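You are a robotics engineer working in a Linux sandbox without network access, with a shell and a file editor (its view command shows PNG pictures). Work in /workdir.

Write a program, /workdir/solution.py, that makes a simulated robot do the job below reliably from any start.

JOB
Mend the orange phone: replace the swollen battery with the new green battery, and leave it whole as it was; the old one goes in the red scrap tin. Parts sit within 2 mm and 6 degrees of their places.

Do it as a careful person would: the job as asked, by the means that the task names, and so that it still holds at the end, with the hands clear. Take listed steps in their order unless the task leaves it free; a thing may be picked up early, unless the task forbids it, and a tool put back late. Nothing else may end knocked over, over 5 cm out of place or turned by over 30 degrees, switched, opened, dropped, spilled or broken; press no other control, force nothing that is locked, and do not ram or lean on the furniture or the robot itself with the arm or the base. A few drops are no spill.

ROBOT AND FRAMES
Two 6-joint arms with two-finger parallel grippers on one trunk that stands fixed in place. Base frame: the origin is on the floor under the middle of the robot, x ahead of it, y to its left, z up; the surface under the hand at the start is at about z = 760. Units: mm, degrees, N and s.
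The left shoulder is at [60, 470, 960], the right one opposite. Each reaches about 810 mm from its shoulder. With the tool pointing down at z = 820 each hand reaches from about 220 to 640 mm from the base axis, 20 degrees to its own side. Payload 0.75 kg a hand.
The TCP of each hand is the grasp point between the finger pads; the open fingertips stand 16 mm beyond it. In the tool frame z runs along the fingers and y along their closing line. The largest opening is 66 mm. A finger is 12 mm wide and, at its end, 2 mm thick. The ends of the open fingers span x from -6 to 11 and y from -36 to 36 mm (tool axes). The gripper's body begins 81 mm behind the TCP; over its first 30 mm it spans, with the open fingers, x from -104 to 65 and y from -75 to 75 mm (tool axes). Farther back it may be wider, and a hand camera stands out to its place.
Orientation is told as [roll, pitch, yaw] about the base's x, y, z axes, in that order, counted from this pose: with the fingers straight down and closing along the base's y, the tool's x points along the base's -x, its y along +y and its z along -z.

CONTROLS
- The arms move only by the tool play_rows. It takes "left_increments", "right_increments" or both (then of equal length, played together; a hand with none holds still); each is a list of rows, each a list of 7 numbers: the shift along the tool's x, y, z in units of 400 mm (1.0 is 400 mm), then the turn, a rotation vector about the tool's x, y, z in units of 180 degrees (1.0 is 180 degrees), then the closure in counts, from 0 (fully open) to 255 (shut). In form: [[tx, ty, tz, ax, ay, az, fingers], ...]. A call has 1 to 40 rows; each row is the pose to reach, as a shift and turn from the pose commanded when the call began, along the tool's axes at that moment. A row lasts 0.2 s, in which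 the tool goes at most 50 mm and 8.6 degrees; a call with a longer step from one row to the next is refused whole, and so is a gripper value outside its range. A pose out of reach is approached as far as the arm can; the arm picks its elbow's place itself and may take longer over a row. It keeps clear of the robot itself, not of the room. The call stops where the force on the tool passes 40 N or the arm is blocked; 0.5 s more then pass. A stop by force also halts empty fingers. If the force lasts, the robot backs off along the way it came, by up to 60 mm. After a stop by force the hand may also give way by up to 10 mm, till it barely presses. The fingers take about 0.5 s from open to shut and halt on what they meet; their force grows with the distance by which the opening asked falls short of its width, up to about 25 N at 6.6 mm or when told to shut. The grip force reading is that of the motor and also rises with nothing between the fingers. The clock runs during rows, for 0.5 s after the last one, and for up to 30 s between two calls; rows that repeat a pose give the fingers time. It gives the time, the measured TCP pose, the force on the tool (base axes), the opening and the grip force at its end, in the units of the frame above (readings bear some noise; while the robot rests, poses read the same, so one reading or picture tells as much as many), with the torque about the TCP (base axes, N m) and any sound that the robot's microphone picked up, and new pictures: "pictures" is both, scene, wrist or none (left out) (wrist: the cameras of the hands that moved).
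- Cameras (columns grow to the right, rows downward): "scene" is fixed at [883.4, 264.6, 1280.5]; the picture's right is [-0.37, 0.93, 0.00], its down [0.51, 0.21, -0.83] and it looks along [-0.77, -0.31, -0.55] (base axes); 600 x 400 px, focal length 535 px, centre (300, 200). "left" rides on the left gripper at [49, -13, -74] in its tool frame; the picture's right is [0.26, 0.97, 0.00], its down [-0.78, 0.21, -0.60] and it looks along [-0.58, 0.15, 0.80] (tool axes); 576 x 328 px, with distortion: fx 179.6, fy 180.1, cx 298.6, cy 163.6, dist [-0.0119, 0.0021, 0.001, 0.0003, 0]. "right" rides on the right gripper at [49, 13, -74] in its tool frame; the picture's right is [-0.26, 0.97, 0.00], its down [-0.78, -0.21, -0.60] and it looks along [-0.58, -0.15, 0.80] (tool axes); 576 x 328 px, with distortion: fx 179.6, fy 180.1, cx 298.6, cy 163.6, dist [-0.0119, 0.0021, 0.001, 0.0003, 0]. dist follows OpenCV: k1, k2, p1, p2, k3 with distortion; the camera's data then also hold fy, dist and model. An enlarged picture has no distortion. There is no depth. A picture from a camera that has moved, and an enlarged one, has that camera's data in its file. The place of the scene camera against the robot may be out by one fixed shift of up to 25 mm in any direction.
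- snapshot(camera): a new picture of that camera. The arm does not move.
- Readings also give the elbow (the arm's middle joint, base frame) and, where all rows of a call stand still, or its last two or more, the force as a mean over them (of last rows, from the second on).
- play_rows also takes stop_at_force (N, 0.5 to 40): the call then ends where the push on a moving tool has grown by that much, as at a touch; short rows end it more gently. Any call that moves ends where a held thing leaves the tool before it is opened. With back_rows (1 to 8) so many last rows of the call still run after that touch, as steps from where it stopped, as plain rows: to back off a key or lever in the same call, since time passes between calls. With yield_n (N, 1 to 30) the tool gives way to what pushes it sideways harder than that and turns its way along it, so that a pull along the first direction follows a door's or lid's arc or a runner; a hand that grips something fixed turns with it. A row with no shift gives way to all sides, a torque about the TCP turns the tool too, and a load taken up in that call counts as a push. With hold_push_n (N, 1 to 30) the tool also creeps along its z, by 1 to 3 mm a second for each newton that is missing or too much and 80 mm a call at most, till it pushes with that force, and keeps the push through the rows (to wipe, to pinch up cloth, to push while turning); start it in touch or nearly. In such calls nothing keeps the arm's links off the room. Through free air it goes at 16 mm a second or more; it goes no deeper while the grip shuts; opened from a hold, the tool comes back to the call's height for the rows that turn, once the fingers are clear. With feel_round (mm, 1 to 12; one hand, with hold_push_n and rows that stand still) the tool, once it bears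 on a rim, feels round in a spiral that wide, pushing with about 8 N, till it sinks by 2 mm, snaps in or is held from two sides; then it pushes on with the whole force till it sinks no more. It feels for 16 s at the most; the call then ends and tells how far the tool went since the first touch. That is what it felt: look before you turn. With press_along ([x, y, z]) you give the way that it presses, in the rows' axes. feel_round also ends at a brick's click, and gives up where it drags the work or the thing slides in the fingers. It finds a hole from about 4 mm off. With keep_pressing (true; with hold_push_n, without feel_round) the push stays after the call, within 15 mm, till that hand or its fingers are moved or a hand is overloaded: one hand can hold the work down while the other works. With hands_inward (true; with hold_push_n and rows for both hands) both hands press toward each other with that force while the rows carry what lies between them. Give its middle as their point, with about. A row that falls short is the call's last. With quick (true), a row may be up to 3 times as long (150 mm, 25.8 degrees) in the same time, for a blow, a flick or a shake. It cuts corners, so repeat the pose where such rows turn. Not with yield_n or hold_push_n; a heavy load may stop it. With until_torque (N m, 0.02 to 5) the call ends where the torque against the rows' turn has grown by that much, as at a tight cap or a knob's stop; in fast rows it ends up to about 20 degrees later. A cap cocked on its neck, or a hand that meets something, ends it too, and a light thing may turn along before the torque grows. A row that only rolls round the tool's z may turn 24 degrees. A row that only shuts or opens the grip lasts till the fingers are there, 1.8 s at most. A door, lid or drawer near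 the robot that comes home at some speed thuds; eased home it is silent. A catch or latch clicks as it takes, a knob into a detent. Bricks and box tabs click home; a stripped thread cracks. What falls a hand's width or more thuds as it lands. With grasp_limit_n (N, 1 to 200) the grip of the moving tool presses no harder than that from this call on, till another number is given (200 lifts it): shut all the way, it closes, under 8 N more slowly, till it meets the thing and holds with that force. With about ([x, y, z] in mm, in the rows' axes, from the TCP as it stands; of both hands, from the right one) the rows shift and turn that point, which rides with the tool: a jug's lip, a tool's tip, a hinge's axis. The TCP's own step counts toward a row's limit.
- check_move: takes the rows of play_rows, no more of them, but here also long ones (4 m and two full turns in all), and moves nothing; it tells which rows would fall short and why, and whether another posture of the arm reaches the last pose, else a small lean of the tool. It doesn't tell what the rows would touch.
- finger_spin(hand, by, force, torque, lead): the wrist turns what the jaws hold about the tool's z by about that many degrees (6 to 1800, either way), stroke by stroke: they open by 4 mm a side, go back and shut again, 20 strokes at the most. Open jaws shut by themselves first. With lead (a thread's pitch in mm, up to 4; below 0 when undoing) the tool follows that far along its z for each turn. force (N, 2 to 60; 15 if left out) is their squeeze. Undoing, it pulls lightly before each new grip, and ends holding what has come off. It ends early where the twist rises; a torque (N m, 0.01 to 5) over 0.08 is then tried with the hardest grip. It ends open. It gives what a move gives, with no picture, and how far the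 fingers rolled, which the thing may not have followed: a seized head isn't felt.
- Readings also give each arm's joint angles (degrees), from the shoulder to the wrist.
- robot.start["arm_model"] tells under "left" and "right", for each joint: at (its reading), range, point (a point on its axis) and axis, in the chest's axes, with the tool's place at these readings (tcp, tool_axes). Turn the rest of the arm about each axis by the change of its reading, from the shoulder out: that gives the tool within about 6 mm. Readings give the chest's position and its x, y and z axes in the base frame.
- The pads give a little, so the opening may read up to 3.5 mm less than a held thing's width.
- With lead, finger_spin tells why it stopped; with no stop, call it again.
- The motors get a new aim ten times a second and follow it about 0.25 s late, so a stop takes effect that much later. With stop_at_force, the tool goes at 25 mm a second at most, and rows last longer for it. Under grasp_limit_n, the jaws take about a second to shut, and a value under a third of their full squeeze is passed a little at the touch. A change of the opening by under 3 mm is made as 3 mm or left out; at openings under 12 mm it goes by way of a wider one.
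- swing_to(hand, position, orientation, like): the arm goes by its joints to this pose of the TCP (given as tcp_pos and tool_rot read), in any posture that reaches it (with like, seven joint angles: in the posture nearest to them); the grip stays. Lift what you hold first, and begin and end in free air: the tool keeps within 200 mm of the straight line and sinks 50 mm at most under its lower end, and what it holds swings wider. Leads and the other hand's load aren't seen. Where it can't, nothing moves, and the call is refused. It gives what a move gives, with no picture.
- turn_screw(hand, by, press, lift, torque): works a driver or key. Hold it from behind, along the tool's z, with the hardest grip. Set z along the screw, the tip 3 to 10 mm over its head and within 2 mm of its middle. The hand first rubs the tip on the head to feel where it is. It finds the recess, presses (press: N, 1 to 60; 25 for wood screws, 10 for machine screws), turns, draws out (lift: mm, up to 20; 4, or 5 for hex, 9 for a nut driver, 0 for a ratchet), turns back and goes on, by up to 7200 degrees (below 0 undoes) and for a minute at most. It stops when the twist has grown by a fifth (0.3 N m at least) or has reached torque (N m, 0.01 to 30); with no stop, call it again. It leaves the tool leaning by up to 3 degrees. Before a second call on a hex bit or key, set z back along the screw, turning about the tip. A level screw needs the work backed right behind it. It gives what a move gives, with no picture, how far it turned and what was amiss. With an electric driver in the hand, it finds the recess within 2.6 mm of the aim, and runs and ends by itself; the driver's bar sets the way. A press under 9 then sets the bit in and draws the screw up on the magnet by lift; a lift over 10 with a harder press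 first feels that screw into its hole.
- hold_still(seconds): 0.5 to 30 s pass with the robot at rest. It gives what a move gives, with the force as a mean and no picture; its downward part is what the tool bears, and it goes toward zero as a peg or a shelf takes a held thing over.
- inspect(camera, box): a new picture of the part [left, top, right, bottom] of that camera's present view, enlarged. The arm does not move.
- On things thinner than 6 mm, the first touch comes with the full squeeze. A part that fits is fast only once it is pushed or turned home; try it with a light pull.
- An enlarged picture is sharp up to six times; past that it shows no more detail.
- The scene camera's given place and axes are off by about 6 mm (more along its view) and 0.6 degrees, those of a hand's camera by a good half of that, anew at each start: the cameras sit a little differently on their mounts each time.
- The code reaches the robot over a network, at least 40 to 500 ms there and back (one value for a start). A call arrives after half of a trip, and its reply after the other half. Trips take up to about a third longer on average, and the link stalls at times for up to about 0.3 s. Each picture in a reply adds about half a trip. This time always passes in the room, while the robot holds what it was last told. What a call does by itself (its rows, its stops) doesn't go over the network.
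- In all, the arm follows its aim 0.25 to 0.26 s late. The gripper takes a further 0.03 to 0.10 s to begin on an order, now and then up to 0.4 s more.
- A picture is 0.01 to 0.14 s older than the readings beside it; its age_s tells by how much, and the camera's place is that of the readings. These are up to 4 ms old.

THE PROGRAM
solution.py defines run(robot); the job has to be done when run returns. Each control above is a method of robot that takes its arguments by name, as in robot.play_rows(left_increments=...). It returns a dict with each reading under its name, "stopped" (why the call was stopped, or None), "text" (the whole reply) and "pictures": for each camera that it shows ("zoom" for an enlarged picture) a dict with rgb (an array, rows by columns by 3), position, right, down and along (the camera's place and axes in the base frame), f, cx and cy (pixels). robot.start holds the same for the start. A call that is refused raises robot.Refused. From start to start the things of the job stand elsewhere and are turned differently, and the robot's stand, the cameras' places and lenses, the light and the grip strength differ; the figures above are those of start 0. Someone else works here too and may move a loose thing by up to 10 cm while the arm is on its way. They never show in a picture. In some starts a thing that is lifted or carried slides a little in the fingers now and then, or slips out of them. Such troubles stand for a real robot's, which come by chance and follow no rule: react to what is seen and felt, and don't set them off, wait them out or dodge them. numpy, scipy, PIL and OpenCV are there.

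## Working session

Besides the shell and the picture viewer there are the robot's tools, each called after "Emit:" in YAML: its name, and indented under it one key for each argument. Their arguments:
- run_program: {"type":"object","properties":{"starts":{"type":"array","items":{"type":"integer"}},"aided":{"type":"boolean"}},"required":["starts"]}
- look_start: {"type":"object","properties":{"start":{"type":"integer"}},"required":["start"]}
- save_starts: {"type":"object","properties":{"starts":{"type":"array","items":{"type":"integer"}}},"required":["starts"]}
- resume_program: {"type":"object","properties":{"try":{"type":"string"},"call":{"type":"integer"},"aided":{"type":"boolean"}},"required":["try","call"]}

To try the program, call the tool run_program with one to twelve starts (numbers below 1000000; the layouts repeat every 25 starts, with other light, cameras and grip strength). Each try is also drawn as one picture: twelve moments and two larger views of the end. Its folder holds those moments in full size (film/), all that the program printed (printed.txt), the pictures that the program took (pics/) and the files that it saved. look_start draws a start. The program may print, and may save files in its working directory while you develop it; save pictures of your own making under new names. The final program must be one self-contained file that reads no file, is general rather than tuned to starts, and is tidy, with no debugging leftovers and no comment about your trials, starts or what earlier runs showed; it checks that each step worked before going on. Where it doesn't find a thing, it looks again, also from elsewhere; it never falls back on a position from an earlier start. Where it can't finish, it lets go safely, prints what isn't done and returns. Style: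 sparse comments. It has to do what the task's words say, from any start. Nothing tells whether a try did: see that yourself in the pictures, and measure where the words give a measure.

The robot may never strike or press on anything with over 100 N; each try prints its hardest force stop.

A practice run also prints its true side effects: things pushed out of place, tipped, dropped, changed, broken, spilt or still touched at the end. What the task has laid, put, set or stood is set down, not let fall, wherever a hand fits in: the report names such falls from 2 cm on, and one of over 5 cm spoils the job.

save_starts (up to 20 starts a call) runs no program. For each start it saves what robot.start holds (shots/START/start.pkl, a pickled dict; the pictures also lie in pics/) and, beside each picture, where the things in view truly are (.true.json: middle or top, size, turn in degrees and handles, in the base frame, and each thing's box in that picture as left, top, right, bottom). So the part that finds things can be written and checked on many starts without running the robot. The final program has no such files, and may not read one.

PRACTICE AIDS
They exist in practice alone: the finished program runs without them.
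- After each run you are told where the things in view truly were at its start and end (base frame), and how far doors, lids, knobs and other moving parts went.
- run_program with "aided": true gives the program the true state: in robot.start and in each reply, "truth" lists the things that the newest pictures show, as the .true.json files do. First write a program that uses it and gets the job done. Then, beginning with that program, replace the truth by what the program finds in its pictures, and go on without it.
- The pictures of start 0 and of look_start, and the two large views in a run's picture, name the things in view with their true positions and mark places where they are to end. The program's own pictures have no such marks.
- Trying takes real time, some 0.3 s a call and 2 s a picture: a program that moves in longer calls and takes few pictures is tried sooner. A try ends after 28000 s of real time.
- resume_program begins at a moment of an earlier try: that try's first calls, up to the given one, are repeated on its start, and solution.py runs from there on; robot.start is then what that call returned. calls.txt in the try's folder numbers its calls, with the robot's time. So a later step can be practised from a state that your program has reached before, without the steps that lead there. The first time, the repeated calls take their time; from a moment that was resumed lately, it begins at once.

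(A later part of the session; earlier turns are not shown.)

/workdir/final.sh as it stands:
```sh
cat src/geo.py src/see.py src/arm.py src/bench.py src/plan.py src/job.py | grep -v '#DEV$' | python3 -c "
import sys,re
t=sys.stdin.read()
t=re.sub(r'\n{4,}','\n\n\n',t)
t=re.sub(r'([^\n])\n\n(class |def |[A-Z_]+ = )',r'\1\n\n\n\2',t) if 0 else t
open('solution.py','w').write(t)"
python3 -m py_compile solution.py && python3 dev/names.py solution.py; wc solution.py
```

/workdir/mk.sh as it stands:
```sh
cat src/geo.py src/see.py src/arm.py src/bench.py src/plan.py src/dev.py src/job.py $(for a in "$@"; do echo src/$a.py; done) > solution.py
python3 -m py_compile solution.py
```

```bash
cd /workdir && for f in runs/07[3-9]_*/log.txt runs/08*/log.txt; do grep -a -B2 "^Trouble: stopped.*left the tool" $f | grep -av "^--" | cut -c1-175 | sed "s|^|$(echo $f | cut -c6-17) |"; done
```

```text
073_start152    #251 left zoom phone at [ 443.4 64.2 759. 1. -0.6 -102.9] tip [ 34.6 -78.2 36.8 -0.8 11.5 4.2] 0.97
073_start152 #253 t345.7 left at [447.7  76.  795.6] lag [0.  0.  2.7] F [ 0.5 -0.3 -0.1] q [ 50.2  55.3  49.8 -11.4  79.5 -49.7] aim [0. 0. 0. 0. 0. 0.] open 0.0 ['stopped in row 7 (left 
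073_start152 Trouble: stopped in row 7 (left hand): the held thing left the tool; the commanded pose is now the measured one
073_start154    #318 right zoom new at [405.5 -66. 769.4 1.2 -1.1 12.1] tip [ 0.1 0.1 2.8 -0.6 10.2 -0.2] 0.9
073_start154 #320 t515.1 right at [378.2  26.4 799. ] lag [ 0.   0.  -9.4] F [1.4 1.3 0.6] q [ 53.9  54.6  47.8   8.7  73.8 107.6] aim [0. 0. 0. 0. 0. 0.] open 0.0 ['stopped in row 16 (rig
073_start154 Trouble: stopped in row 16 (right hand): the held thing left the tool; the commanded pose is now the measured one
073_start154    #522 left zoom phone at [367.9 61. 756.7 1.7 0.1 -80.5] tip [-51.2 65.3 42.6 1.8 30.7 178.8] 0.93
073_start154 #524 t827.0 left at [367.   67.8 802.5] lag [ 0.   0.  -8.3] F [-1.5  0.4 -0.5] q [ 44.7  26.9 108.   48.9  24.8 102.2] aim [0. 0. 0. 0. 0. 0.] open 0.0 ['stopped in row 7 (le
073_start154 Trouble: stopped in row 7 (left hand): the held thing left the tool; the commanded pose is now the measured one
073_start154    truth: phone [356, 63, 767] y-84 t0 | new [355, 73, 769] y-84 t0 | door [360, 72, 774] y-83 t4 | old [465, 206, 767] y-70 t0
073_start154 #525 t827.9 left at [366.5  67.7 802.4] lag [ 0.   0.  -8.3] F [-0.9 -0.3 -0.7] q [ 44.7  27.  107.9  48.7  25.1 102.4] aim [0. 0. 0. 0. 0. 0.] open 0.0 ['stopped in row 1 (le
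073_start154 Trouble: stopped in row 1 (left hand): the held thing left the tool; the commanded pose is now the measured one
073_start154    #595 left zoom phone at [350.9 58.3 760.3 0.2 0.3 -81.2] tip [15.6 0. 1.7 0.1 -0.3 -0.5] 1.0
073_start154 #597 t936.5 left at [421.3  41.5 796.5] lag [ 0.   0.  -4.7] F [ 1.5 -1.  -0.3] q [48.2 50.3 57.1  3.7 70.5 47.6] aim [0. 0. 0. 0. 0. 0.] open 0.0 ['stopped in row 16 (left ha
073_start154 Trouble: stopped in row 16 (left hand): the held thing left the tool; the commanded pose is now the measured one
073_start155    #204 right zoom new at [402.9 -74.5 775.9 0.6 0.4 -17. ] tip [ 0.2 0. 3.2 -0.7 10.3 -0.2] 0.95
073_start155 #205 t358.5 right at [404.3 -73.1 800.6] lag [0. 0. 4.] F [0.9 0.6 0.9] q [46.1 49.1 60.8  6.4 75.8 61.5] aim [0. 0. 0. 0. 0. 0.] open 0.0 ['stopped in row 4 (right hand): the
073_start155 Trouble: stopped in row 4 (right hand): the held thing left the tool; the commanded pose is now the measured one
073_start155    #351 left zoom phone at [305.3 36. 759.6 1. -0.4 -87.3] tip [-25.2 64.8 35.5 1.4 19.6 179.1] 0.98
073_start155 #353 t618.0 left at [356.7  61.  800.3] lag [ 0.   0.  -8.2] F [ 2.9 -3.  -1.6] q [ 47.4  29.9  98.1  25.2  37.6 121. ] aim [0. 0. 0. 0. 0. 0.] open 0.0 ['stopped in row 3 (le
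073_start155 Trouble: stopped in row 3 (left hand): the held thing left the tool; the commanded pose is now the measured one
074_start163    #27 left zoom phone at [413.7 54.8 760. -0.1 -0.1 18.9] tip [ -0.2 -0.1 2.3 -0.1 -10. -0.1] 0.9
074_start163 #29 t63.3 left at [382.9  11.7 808.7] lag [0.  0.  0.4] F [-0.4  0.7  0.1] q [54.5 45.8 64.4  0.4 62.8 29.6] aim [0. 0. 0. 0. 0. 0.] open 0.0 ['stopped in row 9 (left hand): t
074_start163 Trouble: stopped in row 9 (left hand): the held thing left the tool; the commanded pose is now the measured one
074_start163    tug [-17. 9.8 18.1]
074_start163 #278 t468.1 left at [326.2  34.  801.4] lag [ 0.   0.  -5.4] F [ 0.4 -1.   0.8] q [ 55.7  38.4  78.9   8.7  59.2 -36.4] aim [0. 0. 0. 0. 0. 0.] open 0.0 ['stopped in row 4 (le
074_start163 Trouble: stopped in row 4 (left hand): the held thing left the tool; the commanded pose is now the measured one
074_start185    tug [ 4.8 -7.8 18.1]
074_start185 #495 t643.5 left at [402.8  53.4 797.8] lag [  0.    0.  -11.4] F [ 2.3 -1.  -0.5] q [ 45.6  39.9  76.7  14.   56.6 128.1] aim [0. 0. 0. 0. 0. 0.] open 0.0 ['stopped in row 5 
074_start185 Trouble: stopped in row 5 (left hand): the held thing left the tool; the commanded pose is now the measured one
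074_start185    #569 left zoom phone at [326.9 48.9 759.8 0. -0.2 -90.7] tip [ -0.1 0. 3.6 -0.1 -10. -0.1] 0.89
074_start185 #570 t734.4 left at [328.9  47.2 803. ] lag [ 0.   0.  -8.1] F [ 1.1 -1.7 -2. ] q [ 53.5  33.4  87.9  12.9  50.8 -44.5] aim [0. 0. 0. 0. 0. 0.] open 0.0 ['stopped in row 5 (le
074_start185 Trouble: stopped in row 5 (left hand): the held thing left the tool; the commanded pose is now the measured one
079_start179    #270 left zoom phone at [320.5 48.7 760. 0.2 -0. -79.1] tip [ -0.8 -0.1 3. -0.4 -10. -0.3] 0.88
079_start179 #271 t326.5 left at [322.4  48.2 802. ] lag [ 0.   0.  -6.1] F [ 0.9 -1.2 -2.4] q [ 55.3  31.3  92.4  10.1  44.9 -30.7] aim [0. 0. 0. 0. 0. 0.] open 0.0 ['stopped in row 6 (le
079_start179 Trouble: stopped in row 6 (left hand): the held thing left the tool; the commanded pose is now the measured one
080_start186    #170 right zoom phone at [340.7 10.9 760.3 -1. -0.3 -81.9] tip [19.1 67.1 43.4 1.4 10.4 2.9] 1.0
080_start186 #172 t252.1 right at [345.4  20.7 801.4] lag [0.  0.  7.7] F [1.1 1.7 0.3] q [ 58.5  48.5  62.3   2.9  64.  138.5] aim [0. 0. 0. 0. 0. 0.] open 0.0 ['stopped in row 5 (right h
080_start186 Trouble: stopped in row 5 (right hand): the held thing left the tool; the commanded pose is now the measured one
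080_start187    #292 left zoom phone at [302.3 95.2 759.6 1.4 -0.5 -86.9] tip [-28.2 77. 40.9 0.8 19.7 179.7] 0.98
080_start187 #293 t387.0 left at [372.5 129.4 795.7] lag [0.  0.  1.1] F [-0.9  2.1  0.7] q [ 40.1  27.6 104.4  24.4  39.3 115.3] aim [0. 0. 0. 0. 0. 0.] open 0.0 ['stopped in row 4 (left 
080_start187 Trouble: stopped in row 4 (left hand): the held thing left the tool; the commanded pose is now the measured one
082_start185    #199 left zoom phone at [309.8 48.5 760.6 0.1 0.5 -90.8] tip [13.7 -0. 2.1 -0.1 -0.1 -0.2] 0.9
082_start185 #201 t226.3 left at [368.8  48.2 796.6] lag [ 0.   0.  -5.8] F [ 2.  -1.6  0.7] q [ 51.9  43.6  69.7   5.5  66.6 -20. ] aim [0. 0. 0. 0. 0. 0.] open 0.0 ['stopped in row 4 (le
082_start185 Trouble: stopped in row 4 (left hand): the held thing left the tool; the commanded pose is now the measured one
084_start182    misfit [ 3.3 -1.6 3.6 -0. -3.1 -0.7]
084_start182 #274 t404.7 left at [338.7  28.4 776.6] lag [0.  0.  0.3] F [-1.3  0.3 -0.4] q [ 57.   41.9  78.7   1.6  55.3 146.9] aim [0. 0. 0. 0. 0. 0.] open 0.0 ['stopped in row 4 (left 
084_start182 Trouble: stopped in row 4 (left hand): the held thing left the tool; the commanded pose is now the measured one
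084_start182    #328 left zoom door at [ 441.9 46.9 760.3 -0.1 -0.3 -120. ] tip [ -7.1 0.1 3.1 0. 20.3 -179.8] 0.96
084_start182 #329 t490.3 left at [446.2  51.5 796.2] lag [0.  0.  0.3] F [ 0.2 -1.3 -1.5] q [39.3 51.1 59.6 22.  67.6 91.2] aim [0. 0. 0. 0. 0. 0.] open 0.0 ['stopped in row 5 (left hand):
084_start182 Trouble: stopped in row 5 (left hand): the held thing left the tool; the commanded pose is now the measured one
084_start186    #31 left zoom phone at [342.5 24.6 759.6 0.1 0.1 5.3] tip [ 0.4 -0.1 3.7 -0.3 -0.1 -0.1] 0.95
084_start186 #32 t52.4 left at [344.2  23.2 801.5] lag [0.  0.  0.9] F [ 0.6 -0.4 -2.2] q [58.2 44.4 68.4 -2.9 66.6 64.6] aim [0. 0. 0. 0. 0. 0.] open 44.8 ['stopped in row 6 (left hand): 
084_start186 Trouble: stopped in row 6 (left hand): the held thing left the tool; the commanded pose is now the measured one
084_start187    #266 left zoom phone at [314.2 76.8 760.1 0.1 -0.2 -89.7] tip [-1.5 -0.1 1.2 -0.3 10.7 0.1] 0.94
084_start187 #267 t358.7 left at [315.9  77.9 800.3] lag [ 0.   0.  -2.4] F [-0.1 -1.2 -0.5] q [ 60.1  41.7  74.6  -6.7  75.1 -27.1] aim [0. 0. 0. 0. 0. 0.] open 30.4 ['stopped in row 6 (l
084_start187 Trouble: stopped in row 6 (left hand): the held thing left the tool; the commanded pose is now the measured one
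084_start187    #286 left zoom phone at [314.5 73.8 759.9 -0.1 -0.1 -91.2] tip [ -0.8 -0.1 1.5 0.2 -10.1 -0.1] 0.95
084_start187 #288 t388.4 left at [315.3  74.7 802.2] lag [0.  0.  0.2] F [ 0.6  1.3 -1.7] q [ 55.   30.6  94.3   7.1  49.  -40. ] aim [0. 0. 0. 0. 0. 0.] open 36.4 ['stopped in row 1 (left
084_start187 Trouble: stopped in row 1 (left hand): the held thing left the tool; the commanded pose is now the measured one
084_start187    #311 left zoom phone at [312.5 72.6 759.5 -0. 0.4 -93. ] tip [12.5 -0. 3. -0.1 -0.2 0.3] 0.92
084_start187 #313 t423.1 left at [329.8  61.8 798.6] lag [ 0.   0.  -1.5] F [ 0.2 -0.6  0.5] q [ 56.9  38.7  79.5  -0.6  63.2 -18.4] aim [0. 0. 0. 0. 0. 0.] open 27.0 ['stopped in row 4 (l
084_start187 Trouble: stopped in row 4 (left hand): the held thing left the tool; the commanded pose is now the measured one
084_start195    #292 left zoom phone at [ 320.5 -12.3 760. -0.1 0.2 -101.3] tip [ 0.3 0. 2.5 0.1 -10.2 -0. ] 0.9
084_start195 #294 t350.3 left at [329.5  -6.4 806. ] lag [ 0.   0.  -2.2] F [ 1.3 -2.5 -2. ] q [ 59.   43.8  68.3   4.7  62.  -22.7] aim [0. 0. 0. 0. 0. 0.] open 33.6 ['stopped in row 6 (l
084_start195 Trouble: stopped in row 6 (left hand): the held thing left the tool; the commanded pose is now the measured one
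084_start196    #30 left zoom phone at [336.7 80.5 760.1 -0. -0.1 17.5] tip [-0.1 -0.1 1.9 -0. 0.1 0.2] 0.93
084_start196 #31 t48.1 left at [339.3  80.  801.2] lag [ 0.  0. -0.] F [ 0.4  0.2 -2.3] q [53.8 34.8 86.5  0.2 57.6 71.2] aim [0. 0. 0. 0. 0. 0.] open 39.4 ['stopped in row 6 (left hand): 
084_start196 Trouble: stopped in row 6 (left hand): the held thing left the tool; the commanded pose is now the measured one
```

```bash
cd /workdir && cat src/x17.py
```

```text
def run(robot):
    robot = Counted(robot)
    job = Job(robot)
    job.attempt(job.get_ready)
    home = level(job.phone.T)
    def there():
        job.shift_phone(job.site.workplace())
    def back():
        job.shift_phone(job.site.near(job.phone, home))
    for squeeze in (GENTLE, GENTLE, FIRM):
        job.phone.squeeze = squeeze
        for step in (there, back):
            print('== squeeze', squeeze)
            job.attempt(step)
    print('Done.')
```

```bash
cd /workdir && rm -rf src_v084 && cp -r src src_v084 && sed -i 's/for squeeze in (GENTLE, GENTLE, FIRM):/for squeeze in (FIRM, 16, GENTLE) * 3:/' src/x17.py && sh mk.sh x17 && tail -16 solution.py
```

```text
def run(robot):
    robot = Counted(robot)
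    job = Job(robot)
    job.attempt(job.get_ready)
    home = level(job.phone.T)
    def there():
        job.shift_phone(job.site.workplace())
    def back():
        job.shift_phone(job.site.near(job.phone, home))
    for squeeze in (FIRM, 16, GENTLE) * 3:
        job.phone.squeeze = squeeze
        for step in (there, back):
            print('== squeeze', squeeze)
            job.attempt(step)
    print('Done.')
```

Emit:
run_program:
  starts: [186,187,195,196]
  aided: true

```text
start 186: the program ran to its end; ended at 870 s after 608 calls; force stops 0; side effects: none; picture: runs/085_start186/film.png
truly, at the start (base frame, mm): orange phone middle [343.0, 28.0, 767.0], turned -81.0 degrees; new green battery middle [438.0, -91.0, 779.0], turned -102.0 degrees; orange battery door middle [328.0, 25.0, 772.0], turned -81.0 degrees; red scrap tin top [387.0, 179.0, 764.0], turned -176.0 degrees; red scrap tin middle [387.0, 179.0, 771.0], turned -176.0 degrees; battery rest middle [438.0, -91.0, 768.0], turned -102.0 degrees
truly, at the end (base frame, mm): orange phone middle [344.0, 29.0, 767.0], turned -78.0 degrees; new green battery middle [438.0, -91.0, 779.0], turned -102.0 degrees; orange battery door middle [329.0, 26.0, 772.0], turned -78.0 degrees; red scrap tin top [387.0, 179.0, 764.0], turned -176.0 degrees; red scrap tin middle [387.0, 179.0, 771.0], turned -176.0 degrees; battery rest middle [438.0, -91.0, 768.0], turned -102.0 degrees; scrap tray middle [610.0, 210.0, 775.0], turned -87.0 degrees; scrap circuit board middle [610.0, 211.0, 765.0], turned -87.0 degrees; scrap circuit board middle [607.0, 267.0, 765.0], turned -87.0 degrees; cleaning brush middle [620.0, -195.0, 768.0], turned 0.0 degrees; scrap circuit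 board middle [613.0, 155.0, 765.0], turned -87.0 degrees; cross-head screwdriver middle [612.0, -130.0, 765.0], turned -2.0 degrees; star screwdriver middle [612.0, -102.0, 765.0], turned 1.0 degrees; black test lead plug middle [595.0, -474.0, 797.0], turned -90.0 degrees; small steel dish middle [650.0, -275.0, 774.0], turned -90.0 degrees; flat screwdriver middle [612.0, -74.0, 765.0], turned 4.0 degrees
Trouble: stopped in row 6 (left hand): the held thing left the tool; the commanded pose is now the measured one
Done.

start 187: the program ran to its end; ended at 779 s after 584 calls; force stops 0; side effects: none; picture: runs/085_start187/film.png
truly, at the start (base frame, mm): orange phone middle [419.0, 59.0, 767.0], turned -68.0 degrees; new green battery middle [393.0, -43.0, 779.0], turned -67.0 degrees; orange battery door middle [405.0, 54.0, 772.0], turned -68.0 degrees; red scrap tin top [411.0, 189.0, 764.0], turned 164.0 degrees; battery rest middle [393.0, -43.0, 768.0], turned -67.0 degrees; red scrap tin middle [411.0, 189.0, 771.0], turned 164.0 degrees; scrap circuit board middle [607.0, 267.0, 765.0], turned -87.0 degrees; scrap tray middle [610.0, 210.0, 775.0], turned -87.0 degrees; scrap circuit board middle [610.0, 211.0, 765.0], turned -87.0 degrees; star screwdriver middle [612.0, -102.0, 765.0], turned 1.0 degrees; flat screwdriver middle [612.0, -74.0, 765.0], turned 4.0 degrees; cross-head screwdriver middle [612.0, -130.0, 765.0], turned -2.0 degrees; scrap circuit board middle [613.0, 155.0, 765.0], turned -87.0 degrees
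truly, at the end (base frame, mm): orange phone middle [421.0, 57.0, 767.0], turned -70.0 degrees; new green battery middle [393.0, -43.0, 779.0], turned -67.0 degrees; orange battery door middle [406.0, 52.0, 772.0], turned -70.0 degrees; red scrap tin top [411.0, 189.0, 764.0], turned 164.0 degrees; battery rest middle [393.0, -43.0, 768.0], turned -67.0 degrees; red scrap tin middle [411.0, 189.0, 771.0], turned 164.0 degrees; cleaning brush middle [620.0, -195.0, 768.0], turned 0.0 degrees; cross-head screwdriver middle [612.0, -130.0, 765.0], turned -2.0 degrees; black test lead plug middle [595.0, -474.0, 797.0], turned -90.0 degrees; star screwdriver middle [612.0, -102.0, 765.0], turned 1.0 degrees; small steel dish middle [650.0, -275.0, 774.0], turned -90.0 degrees; flat screwdriver middle [612.0, -74.0, 765.0], turned 4.0 degrees; black test lead middle [660.0, -382.0, 765.0]; multimeter dial middle [648.0, -490.0, 794.0], turned to 0.0 degrees (shut 0.0, open 100.0); plastic pry tool middle [610.0, -35.0, 762.0], turned 2.0 degrees
truly, parts that move: multimeter dial turns from 0 (shut) to 100 (open) degrees: 0 at the start, 0 to 0 on the way, 0 at the end; kitchen scale tare button slides from 0 (shut) to 2 (open) mm: -0 at the start, -0 to -0 on the way, -0 at the end
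Trouble: stopped in row 12 (left hand): the held thing left the tool; the commanded pose is now the measured one
Done.

start 195: the program ran to its end; ended at 781 s after 618 calls; force stops 0; side effects: none; picture: runs/085_start195/film.png
truly, at the start (base frame, mm): orange phone middle [355.0, 20.0, 767.0], turned -85.0 degrees; new green battery middle [418.0, -71.0, 779.0], turned -119.0 degrees; orange battery door middle [340.0, 19.0, 772.0], turned -85.0 degrees; red scrap tin top [395.0, 124.0, 764.0], turned -169.0 degrees; red scrap tin middle [395.0, 124.0, 771.0], turned -169.0 degrees; battery rest middle [418.0, -71.0, 768.0], turned -119.0 degrees; scrap circuit board middle [613.0, 155.0, 765.0], turned -87.0 degrees; scrap tray middle [610.0, 210.0, 775.0], turned -87.0 degrees; scrap circuit board middle [610.0, 211.0, 765.0], turned -87.0 degrees; scrap circuit board middle [607.0, 267.0, 765.0], turned -87.0 degrees; plastic pry tool middle [610.0, -35.0, 762.0], turned 2.0 degrees; flat screwdriver middle [612.0, -74.0, 765.0], turned 4.0 degrees; star screwdriver middle [612.0, -102.0, 765.0], turned 1.0 degrees; cross-head screwdriver middle [612.0, -130.0, 765.0], turned -2.0 degrees
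truly, at the end (base frame, mm): orange phone middle [351.0, 22.0, 767.0], turned -86.0 degrees; new green battery middle [418.0, -71.0, 779.0], turned -119.0 degrees; orange battery door middle [336.0, 21.0, 772.0], turned -86.0 degrees; red scrap tin top [395.0, 124.0, 764.0], turned -169.0 degrees; red scrap tin middle [395.0, 124.0, 771.0], turned -169.0 degrees; battery rest middle [418.0, -71.0, 768.0], turned -119.0 degrees; cleaning brush middle [620.0, -195.0, 768.0], turned 0.0 degrees; cross-head screwdriver middle [612.0, -130.0, 765.0], turned -2.0 degrees; black test lead plug middle [595.0, -474.0, 797.0], turned -90.0 degrees; star screwdriver middle [612.0, -102.0, 765.0], turned 1.0 degrees; small steel dish middle [650.0, -275.0, 774.0], turned -90.0 degrees; flat screwdriver middle [612.0, -74.0, 765.0], turned 4.0 degrees; red test lead plug middle [595.0, -506.0, 797.0], turned -90.0 degrees; black test lead middle [660.0, -382.0, 765.0]; multimeter dial middle [648.0, -490.0, 794.0], turned to 0.0 degrees (shut 0.0, open 100.0); plastic pry tool middle [610.0, -35.0, 762.0], turned 2.0 degrees
truly, parts that move: multimeter dial turns from 0 (shut) to 100 (open) degrees: 0 at the start, 0 to 0 on the way, 0 at the end; kitchen scale tare button slides from 0 (shut) to 2 (open) mm: -0 at the start, -0 to -0 on the way, -0 at the end
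Trouble: stopped in row 5 (right hand): the held thing left the tool; the commanded pose is now the measured one
Trouble: stopped in row 5 (right hand): the held thing left the tool; the commanded pose is now the measured one
Done.

start 196: the program ran to its end; ended at 877 s after 660 calls; force stops 0; side effects: none; picture: runs/085_start196/film.png
truly, at the start (base frame, mm): orange phone middle [339.0, 81.0, 767.0], turned -77.0 degrees; new green battery middle [319.0, -72.0, 779.0], turned -94.0 degrees; orange battery door middle [324.0, 78.0, 772.0], turned -77.0 degrees; red scrap tin top [461.0, 185.0, 764.0], turned -89.0 degrees; battery rest middle [319.0, -72.0, 768.0], turned -94.0 degrees; red scrap tin middle [461.0, 185.0, 771.0], turned -89.0 degrees; flat screwdriver middle [612.0, -74.0, 765.0], turned 4.0 degrees; star screwdriver middle [612.0, -102.0, 765.0], turned 1.0 degrees; cross-head screwdriver middle [612.0, -130.0, 765.0], turned -2.0 degrees; plastic pry tool middle [610.0, -35.0, 762.0], turned 2.0 degrees; cleaning brush middle [620.0, -195.0, 768.0], turned 0.0 degrees; scrap circuit board middle [607.0, 267.0, 765.0], turned -87.0 degrees; scrap tray middle [610.0, 210.0, 775.0], turned -87.0 degrees; scrap circuit board middle [610.0, 211.0, 765.0], turned -87.0 degrees; scrap circuit board middle [613.0, 155.0, 765.0], turned -87.0 degrees
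truly, at the end (base frame, mm): orange phone middle [339.0, 79.0, 767.0], turned -81.0 degrees; new green battery middle [319.0, -72.0, 779.0], turned -94.0 degrees; orange battery door middle [324.0, 77.0, 772.0], turned -81.0 degrees; red scrap tin top [461.0, 185.0, 764.0], turned -89.0 degrees; red scrap tin middle [461.0, 185.0, 771.0], turned -89.0 degrees; scrap tray middle [610.0, 210.0, 775.0], turned -87.0 degrees; scrap circuit board middle [610.0, 211.0, 765.0], turned -87.0 degrees; scrap circuit board middle [607.0, 267.0, 765.0], turned -87.0 degrees; scrap circuit board middle [613.0, 155.0, 765.0], turned -87.0 degrees; battery rest middle [319.0, -72.0, 768.0], turned -94.0 degrees; plastic pry tool middle [610.0, -35.0, 762.0], turned 2.0 degrees; cleaning brush middle [620.0, -195.0, 768.0], turned 0.0 degrees; kitchen scale tare button middle [764.0, 145.0, 779.0], slid to -0.0 (shut 0.0, open 2.0); cross-head screwdriver middle [612.0, -130.0, 765.0], turned -2.0 degrees; black test lead plug middle [595.0, -474.0, 797.0], turned -90.0 degrees; flat screwdriver middle [612.0, -74.0, 765.0], turned 4.0 degrees
truly, parts that move: kitchen scale tare button slides from 0 (shut) to 2 (open) mm: -0 at the start, -0 to -0 on the way, -0 at the end
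Trouble: stopped in row 6 (left hand): the held thing left the tool; the commanded pose is now the measured one
Trouble: stopped in row 6 (left hand): the held thing left the tool; the commanded pose is now the measured one
Done.
```

```bash
cd /workdir && for d in runs/085_*; do echo "== $d"; grep -aE "^== squeeze|^Trouble|heard|GAUGE" $d/log.txt | sed -E "s/.*heard: ([a-z ,]*).*/\1/; s/Trouble: stopped.*/SLIP/; s/== squeeze //; s/ +GAUGE.*/g/" | tr '\n' ' '; echo; done
```

```text
== runs/085_start186
200 200 16 16 10 10 200 200 16 16 10 10 200 200 16 16 10 10 g SLIP 
== runs/085_start187
200 200 16 16 10 10 200 200 SLIP 16 16 10 10 200 200 16 16 10 10 
== runs/085_start195
200 200 16 16 10 10 200 200 16 16 10 10 g 200 200 16 SLIP 16 SLIP 10 10 
== runs/085_start196
200 200 16 16 10 10 200 200 16 SLIP 16 SLIP 10 10 200 200 16 16 10 10 
```

```bash
cd /workdir && sh mk.sh; sed -n "$(grep -an 'refit the door' runs/084_start182/log.txt | cut -d: -f1),\$p" runs/084_start182/log.txt | cut -c1-190 | head -110
```

```text
== refit the door  (call 225, t 338.3)
CHECKPOINT steprefitdoor 225
   fetch door left [ -8. 0. 2.4 0. 20. 180. ] 0.31
   #228 left wide door at [381.5 117.5 759.6 0.3 0.5 -90.9] tip [ 66.9 51.3 47.1 1. 20.6 -179. ] [[0.87, 1.0]]
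   #229 left zoom door at [382.1 117.1 760.2 -0.1 0.1 -90.6] tip [ 67.2 50. 46.4 0.6 20.2 -179.5] 0.97
   #231 left wide door at [379.1 115.2 760. -0.5 -0.1 -90.7] tip [ -10.7 3.7 48. -0.1 19.8 -179.7] [[0.97, 1.0]]
   #232 left zoom door at [379.2 115.1 759.8 -0.8 -0. -90.8] tip [ -10.8 3.4 48.2 -0.4 19.8 -179.8] 1.0
Trouble: the door lies elsewhere
   at call 232 [('left', array([383.4, 125.9, 807.9]), 58.7, array([ 0.2, -1.1,  1.5])), ('right', array([ 298.2, -279.3,  965.6]), 65.9, array([ 2.7,  1.4, -0.7]))]
   fetch door left [ -8. 0. 1.6 0. 10. 180. ] 0.63
   #236 left wide door at [380.1 115.9 760.4 -0.3 0. -90.6] tip [ -7.5 -0.9 45.2 0.6 10.2 179.9] [[0.97, 1.0]]
   #237 left zoom door at [380.2 115.9 760.1 -0.6 0. -90.6] tip [ -7.6 -1.2 45.5 0.3 10.2 179.8] 1.0
   left settled 1 [0.4 0.3 0.1] [-0.1 0.1 0. ] F [ 0.4 -0.4 1.3]
   #240 left zoom door at [380.4 115.1 760.5 -0.3 -0.1 -90.6] tip [ -9.1 -0.5 10.7 0.4 10. -179.9] 1.0
   left settled 3 [-0.8 1. -0.6] [-0.2 -0. -0.4] F [-0.1 -0.5 -1. ]
   #244 left zoom door at [379.8 115.5 760. -0.6 0. -90.7] tip [ -6.8 -0.4 1.5 -0.2 10.3 179.6] 0.99
   #246 left zoom door at [380.5 115.5 760.2 0.2 0. -91. ] tip [ -6.7 0. 1.5 0.3 10.2 179.9] 1.0
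   #249 left held door at [410.9 41.9 795.6 -0.4 0.4 -85.6] tip [ -6.7 0.1 1.5 -0. 10.1 179.8] 0.93
   #249 left wide phone at [338.6 18.4 761.3 0.9 0. -89.7] tip [ -29.8 72.6 34.8 1.3 9.7 -176. ] [[0.57, 0.91]]
   #250 left held door at [410.9 41.8 795.5 -0.4 0.2 -85.6] tip [ -6.8 0.1 1.6 -0. 9.9 179.8] 0.87
   #250 left zoom phone at [338.5 18.3 761. 0.9 -0.1 -89.6] tip [ -29.8 72.8 35. 1.4 9.6 -176. ] 0.97
   left settled 2 [ 1.2 -0.5 -1.5] [ 0. 0.1 -0.3] F [-1.8 2. 1.1]
   #256 left held door at [338.7 22.4 777.6 0.9 0. -90. ] tip [ -6.8 0. 1.6 0. 10. 179.8] 0.9
   #256 left zoom phone at [338.8 15.9 760.5 0.9 -0.1 -90.2] tip [ -13.3 0.2 18.7 0.1 9.8 -179.9] 0.98
   left settled 6 [-0.3 0.4 0. ] [-0.2 -0.1 0.2] F [ 1.7 -2.5 -1.7]
   #263 left held door at [338.2 16.2 772.5 1. -3. -90.3] tip [ -7.5 0. 3. 0. 7.3 -179.9] 0.91
   #263 left zoom phone at [338.5 16. 760.4 0.9 -0.1 -89.6] tip [ -7.9 0. 14.8 -0.1 10.1 179.4] 1.0
   left lowered 7 [-1.7 -2.5 5.7 -0.5 0.1 -0.3] F [ 0.2 -2.6 10. ]
   #272 left held door at [336.7 13.7 772.8 0.8 -3.2 -90.1] tip [ -7.7 -0. 2.7 0. 4.7 -179.8] 0.88
   #272 left zoom phone at [338.4 17. 760.2 0.8 -0.1 -89.4] tip [ -4.5 -1.5 14.9 0. 7.7 179.5] 1.0
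   misfit [ 3.3 -1.6 3.6 -0. -3.1 -0.7]
#274 t404.7 left at [338.7  28.4 776.6] lag [0.  0.  0.3] F [-1.3  0.3 -0.4] q [ 57.   41.9  78.7   1.6  55.3 146.9] aim [0. 0. 0. 0. 0. 0.] open 0.0 ['stopped in row 4 (left hand): the held
Trouble: stopped in row 4 (left hand): the held thing left the tool; the commanded pose is now the measured one
   at call 274 [('left', array([338.7,  28.4, 776.6]), 0.0, array([-1.3,  0.3, -0.4])), ('right', array([ 298.1, -279.4,  965.5]), 65.9, array([0.4, 0.7, 0. ]))]
   fetch door left [ -8. 0. 3.2 0. 30. 180. ] 1.26
   #283 left wide door at [354.4 14.6 770.4 -0.3 -0.7 82.3] tip [14.3 17.5 38. 0.6 30.6 9. ] [[0.76, 0.83], [0.69, 0.59]]
   #284 left zoom door at [354.4 14.3 770.2 -0.6 -1.1 82.3] tip [14.9 17.4 38.1 1. 31. 9.1] 0.84
Trouble: the left hand cannot reach there
   at call 284 [('left', array([338.7,  30.7, 808.4]), 59.0, array([-0.2,  0.4,  1.3])), ('right', array([ 298.1, -279.4,  965.5]), 65.9, array([0.2, 0.9, 0.7]))]
   #286 scene door MOVED to [355.6 17.8 770.2 0. 0. -96.9] from [354.4 14.3 770.2 -0.6 -1.1 82.3] 0
   fetch door left [-32. 0. 1.6 0. 10. 180. ] 1.33
   #288 left wide door at [355.4 16.7 770.4 -0.1 0.1 -98. ] tip [ -33.4 -1. 44.5 0. 10.2 -178.9] [[0.83, 0.83]]
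   #289 left zoom door at [355.3 16.8 770.2 -1.5 -0.5 -97.9] tip [ -32.8 -2.1 45. -1.4 9.6 -179.2] 0.92
   left settled 0 [ 0. -0.6 2.6] [-0.2 -0. 0.3] F [-3.4 3.5 1.5]
   #291 left zoom door at [355. 16.8 770.1 -0.7 -0.1 -98.1] tip [ -32.2 1. 13.6 0.8 10.6 -179.4] 0.86
   left settled 2 [-0.8 -0.7 -0.4] [-0.3 -0. 0. ] F [ 1.5 -0.7 1.7]
   #294 left zoom door at [355.7 17. 770.8 -0.4 -0.2 -98.1] tip [-30.9 -0. 0.5 0.1 10.2 180. ] 0.88
   #296 left zoom door at [355. 16.6 770.2 -0.7 -0. -97.8] tip [-30.9 0.1 0.4 -0.2 10.2 179.8] 0.91
   #299 left held door at [ 439.8 49.8 795.4 0.3 -0.4 -119.8] tip [-31.1 0.1 0.4 0. 10.3 179.9] 0.95
   left lowered 9 [ 1.6 -0.5 13.5 -0.3 -0.5 0.1] F [-2.7 2.8 7.4]
   #314 left wide door at [ 441.8 48.6 760.4 -0.2 0. -119.9] tip [-30.9 -0.5 55.6 -0.8 11.1 179.9] [[0.98, 1.0]]
   #315 left zoom door at [ 441.7 48.5 760.1 -0.3 -0.2 -119.9] tip [-30.8 -0.6 56. -0.9 10.9 179.8] 1.0
   fetch door left [ -8. 0. 2.4 0. 20. 180. ] 2.08
   #318 left wide door at [ 441.8 48. 760.1 -0. -0. -120. ] tip [ -7. -0.9 47.7 0.3 20.5 -179.5] [[0.98, 0.96]]
   #319 left zoom door at [ 441.9 48. 759.9 -0.2 -0.3 -120. ] tip [ -6.8 -1.1 47.9 0.1 20.2 -179.6] 1.0
   left settled 1 [ 0.8 0.8 -1.6] [-0. 0.4 0.1] F [-0.8 0.4 0.1]
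   #322 left zoom door at [ 441.2 47.6 760.4 -0.2 -0.5 -120. ] tip [ -9.4 -0.4 8.9 0.3 20.1 -179.8] 0.99
   left settled 3 [-0.2 0. 0.4] [0.3 0. 0. ] F [ 1.2 -0.5 -0.2]
   #326 left zoom door at [ 441.7 47.7 760.3 -0.2 -0.4 -120.1] tip [ -7.5 -0.5 2.8 0.2 19.9 -179.9] 1.0
   #328 left zoom door at [ 441.9 46.9 760.3 -0.1 -0.3 -120. ] tip [ -7.1 0.1 3.1 0. 20.3 -179.8] 0.96
#329 t490.3 left at [446.2  51.5 796.2] lag [0.  0.  0.3] F [ 0.2 -1.3 -1.5] q [39.3 51.1 59.6 22.  67.6 91.2] aim [0. 0. 0. 0. 0. 0.] open 0.0 ['stopped in row 5 (left hand): the held thing
Trouble: stopped in row 5 (left hand): the held thing left the tool; the commanded pose is now the measured one
   at call 329 [('left', array([446.2,  51.5, 796.2]), 0.0, array([ 0.2, -1.3, -1.5])), ('right', array([ 298.1, -279.4,  965.5]), 65.9, array([ 0.5, -0.3,  1.4]))]
   fetch door left [ -8. 0. 3.2 0. 30. 180. ] 2.37
   #338 left wide door at [ 438.8 44.9 760. -0.4 0.1 -119. ] tip [-10.4 2.7 48.8 -0.7 29.8 178.5] [[0.98, 0.98]]
   #339 left zoom door at [ 438.9 44.8 760.2 -0.3 -0.1 -119. ] tip [-10.4 2.6 48.6 -0.5 29.7 178.6] 1.0
   left settled 1 [-0.5 0.6 0.7] [0.2 0.1 0.1] F [-0.8 1.4 0.7]
   #342 left zoom door at [ 438.7 44.5 760.5 -0.1 -0.5 -119. ] tip [ -7.8 -0.4 11.5 0.4 29.4 -179.7] 0.99
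   left settled 9 [0.6 0.1 0.3] [ 0.2 0. -0.1] F [-4.3 2.5 0.7]
   #352 left zoom door at [ 438.6 44.3 760.3 -0.1 -0.4 -119. ] tip [ -8.8 -0.1 3.6 0.1 30. -180. ] 1.0
   #354 left zoom door at [ 438.4 44.3 760.3 -0. -0.3 -119. ] tip [ -8.8 0. 3.6 0.2 30. -180. ] 0.96
   #357 left held door at [413.7 62.2 801.7 0.3 -0.3 -89.6] tip [ -8.7 0.1 3.6 0. 29.8 180. ] 0.99
   #357 left wide phone at [352.6 18. 760.4 0.7 -0.7 -97. ] tip [ -59.5 54.8 45. 0.4 29.3 -172.4] [[0.73, 0.87]]
   #358 left held door at [413.8 62.1 801.7 0.3 -0.4 -89.6] tip [ -8.8 0.1 3.6 0. 29.7 179.9] 0.98
   #358 left zoom phone at [352.4 17.7 760. 0.8 -0.8 -97. ] tip [ -59.6 55.1 45.3 0.5 29.2 -172.4] 0.89
   left settled 1 [0. 0.5 0.7] [0. 0.1 0.3] F [-1.1 0.7 0.9]
   #363 left held door at [352.1 21. 778.8 0.7 -0.4 -96.7] tip [ -9. 0. 3.5 0. 30.1 -180. ] 0.99
   #363 left zoom phone at [352.8 15.3 760.6 0.8 -0.7 -97.3] tip [ -14.3 -1.3 21.8 0.1 29.9 -179.4] 1.0
   left settled 3 [ 0.1 0.2 -0.2] [ 0.1 -0.1 -0.1] F [-1.1 2.2 0.7]
   #367 left held door at [352.7 17.1 773.3 0.8 -0.2 -97.5] tip [ -9. -0. 3.5 0. 30.4 -179.9] 0.78
   #367 left zoom phone at [353.5 15.9 760.4 0.7 -0.6 -97.2] tip [ -9.9 -0.8 16.5 -0.1 30.1 179.8] 1.0
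   left lowered 5 [ 0.8 -0.9 4.5 -0.2 -0.1 0. ] F [-0.6 -0.9 7. ]
   #374 left held door at [354.3 15.7 770.8 0.8 -0.7 -97.1] tip [ -9. 0. 3.5 0. 30.4 -180. ] 0.81
   #374 left zoom phone at [354. 15.3 760.5 0.6 -0.5 -97.2] tip [ -9.3 0.3 13.8 -0.2 30.6 180. ] 1.0
   misfit [-0.3 0.3 1.3 0.2 -0.2 0.1]
   press [355.2 24.8 774.2] [ 0.6 -2.1 8.1] 0
   press [355.4 24.9 773.9] [ 0.4 -1.5 13.9] 0
   press [355. 25.7 773.4] [-0.7 -2.8 16.3] 0
#378 t554.5 left at [355.2  25.6 772.5] lag [  9.7 -17.8  29. ] F [ 1.3 -2.1 19. ] q [47.1 38.1 94.7 43.6 34.  95.4] aim [-0.5  2.2  1.6 -0.8  0.2 -0.3] open 47.2 ['heard: snap']
   press [355.2 25.6 772.5] [ 1.3 -2.1 19. ] 1
   #382 left zoom phone at [354.6 17.2 760.3 0.4 -0.4 -97.1] tip [ -8.8 1. 59.3 -0.7 30.5 179.2] 1.0
   misfit [0. 0. 0. 0. 0. 0.]
== put the phone back  (call 383, t 565.2)
CHECKPOINT stepputback 383
   misfit [0. 0. 0. 0. 0. 0.]
   phone to [329.3 48.7 760. 0. 0. 13.2]
   fetch phone left [ 0. 0. 3.4 0. -10. 0. ] 0.47
   #386 left wide phone at [357.4 21.3 760.3 -0.1 0.3 -97.1] tip [ 4.7 -0.4 49.1 0.9 -10.6 -0.1] [[0.88, 0.86]]
   #387 left zoom phone at [357.3 21.3 760.3 -0. 0.7 -97. ] tip [ 4.2 -0.2 49.1 0.8 -11. -0.2] 0.95
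   left skew [-1. 0.2 -0. ] lift 0.09
   left settled 5 [-0.3 0.1 -0.2] [-0.1 0.1 0.3] F [ 0.1 -0.9 -2.1]
   GAUGE [ 0.2 0.1 -0. 0. 0. -0.3] 0.88 0.88
   #394 left zoom phone at [357.1 20.5 760. -0.1 -0.1 -97. ] tip [ -0.5 0.1 19.8 0. -10.1 0.3] 0.88
   left settled 2 [ 0.6 -0.3 0.6] [-0.2 -0.3 0.3] F [ 0.2 -0.9 1.5]
   #397 left zoom phone at [357. 20.5 760.1 -0.1 -0. -97. ] tip [ 0.6 -0.3 3.9 0.4 -10.2 0.2] 0.91
   #399 left zoom phone at [355.4 20.8 760.2 -0.2 0.1 -96.8] tip [ 0.1 -0.2 1.2 -0.1 -10.2 0. ] 0.89
   #402 left held phone at [330.1 48.1 797.6 -0.3 -1.1 12.8] tip [ 0.3 -0.2 1.1 0. -9.7 0.1] 0.87
   left lowered 5 [ 0.3 -1.3 12.7 -0.3 -0.1 0. ] F [ 0.1 -0.7 11.8]
   #413 left wide phone at [329.7 48.3 760.8 0. 0.2 13.3] tip [ 2. -0.9 57.8 -0.5 -10.6 0.1] [[0.91, 0.87]]
   #414 left zoom phone at [329.6 48.3 760.7 -0. 0.3 13.3] tip [ 1.9 -0.9 57.9 -0.4 -10.8 0.2] 0.96
```

```bash
cd /workdir && sh final.sh && cp solution.py final_d.py && grep -nE "DEV|note\(|seen\(s|open\(|Counted|troubled|begin\(|pickle|import " solution.py; grep -nE "^\s*#" solution.py; awk 'length>140' solution.py | wc -l
```

```text
undefined []
unused ['_', '__init__', 'run']
attrs never read []
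attrs unknown []
 1591  9323 71959 solution.py
6:import contextlib
7:import math
9:import cv2
10:import numpy as np
11:from scipy.spatial.transform import Rotation
1063:    # Seeing
1182:    # Moving
1476:    # The steps
0
```

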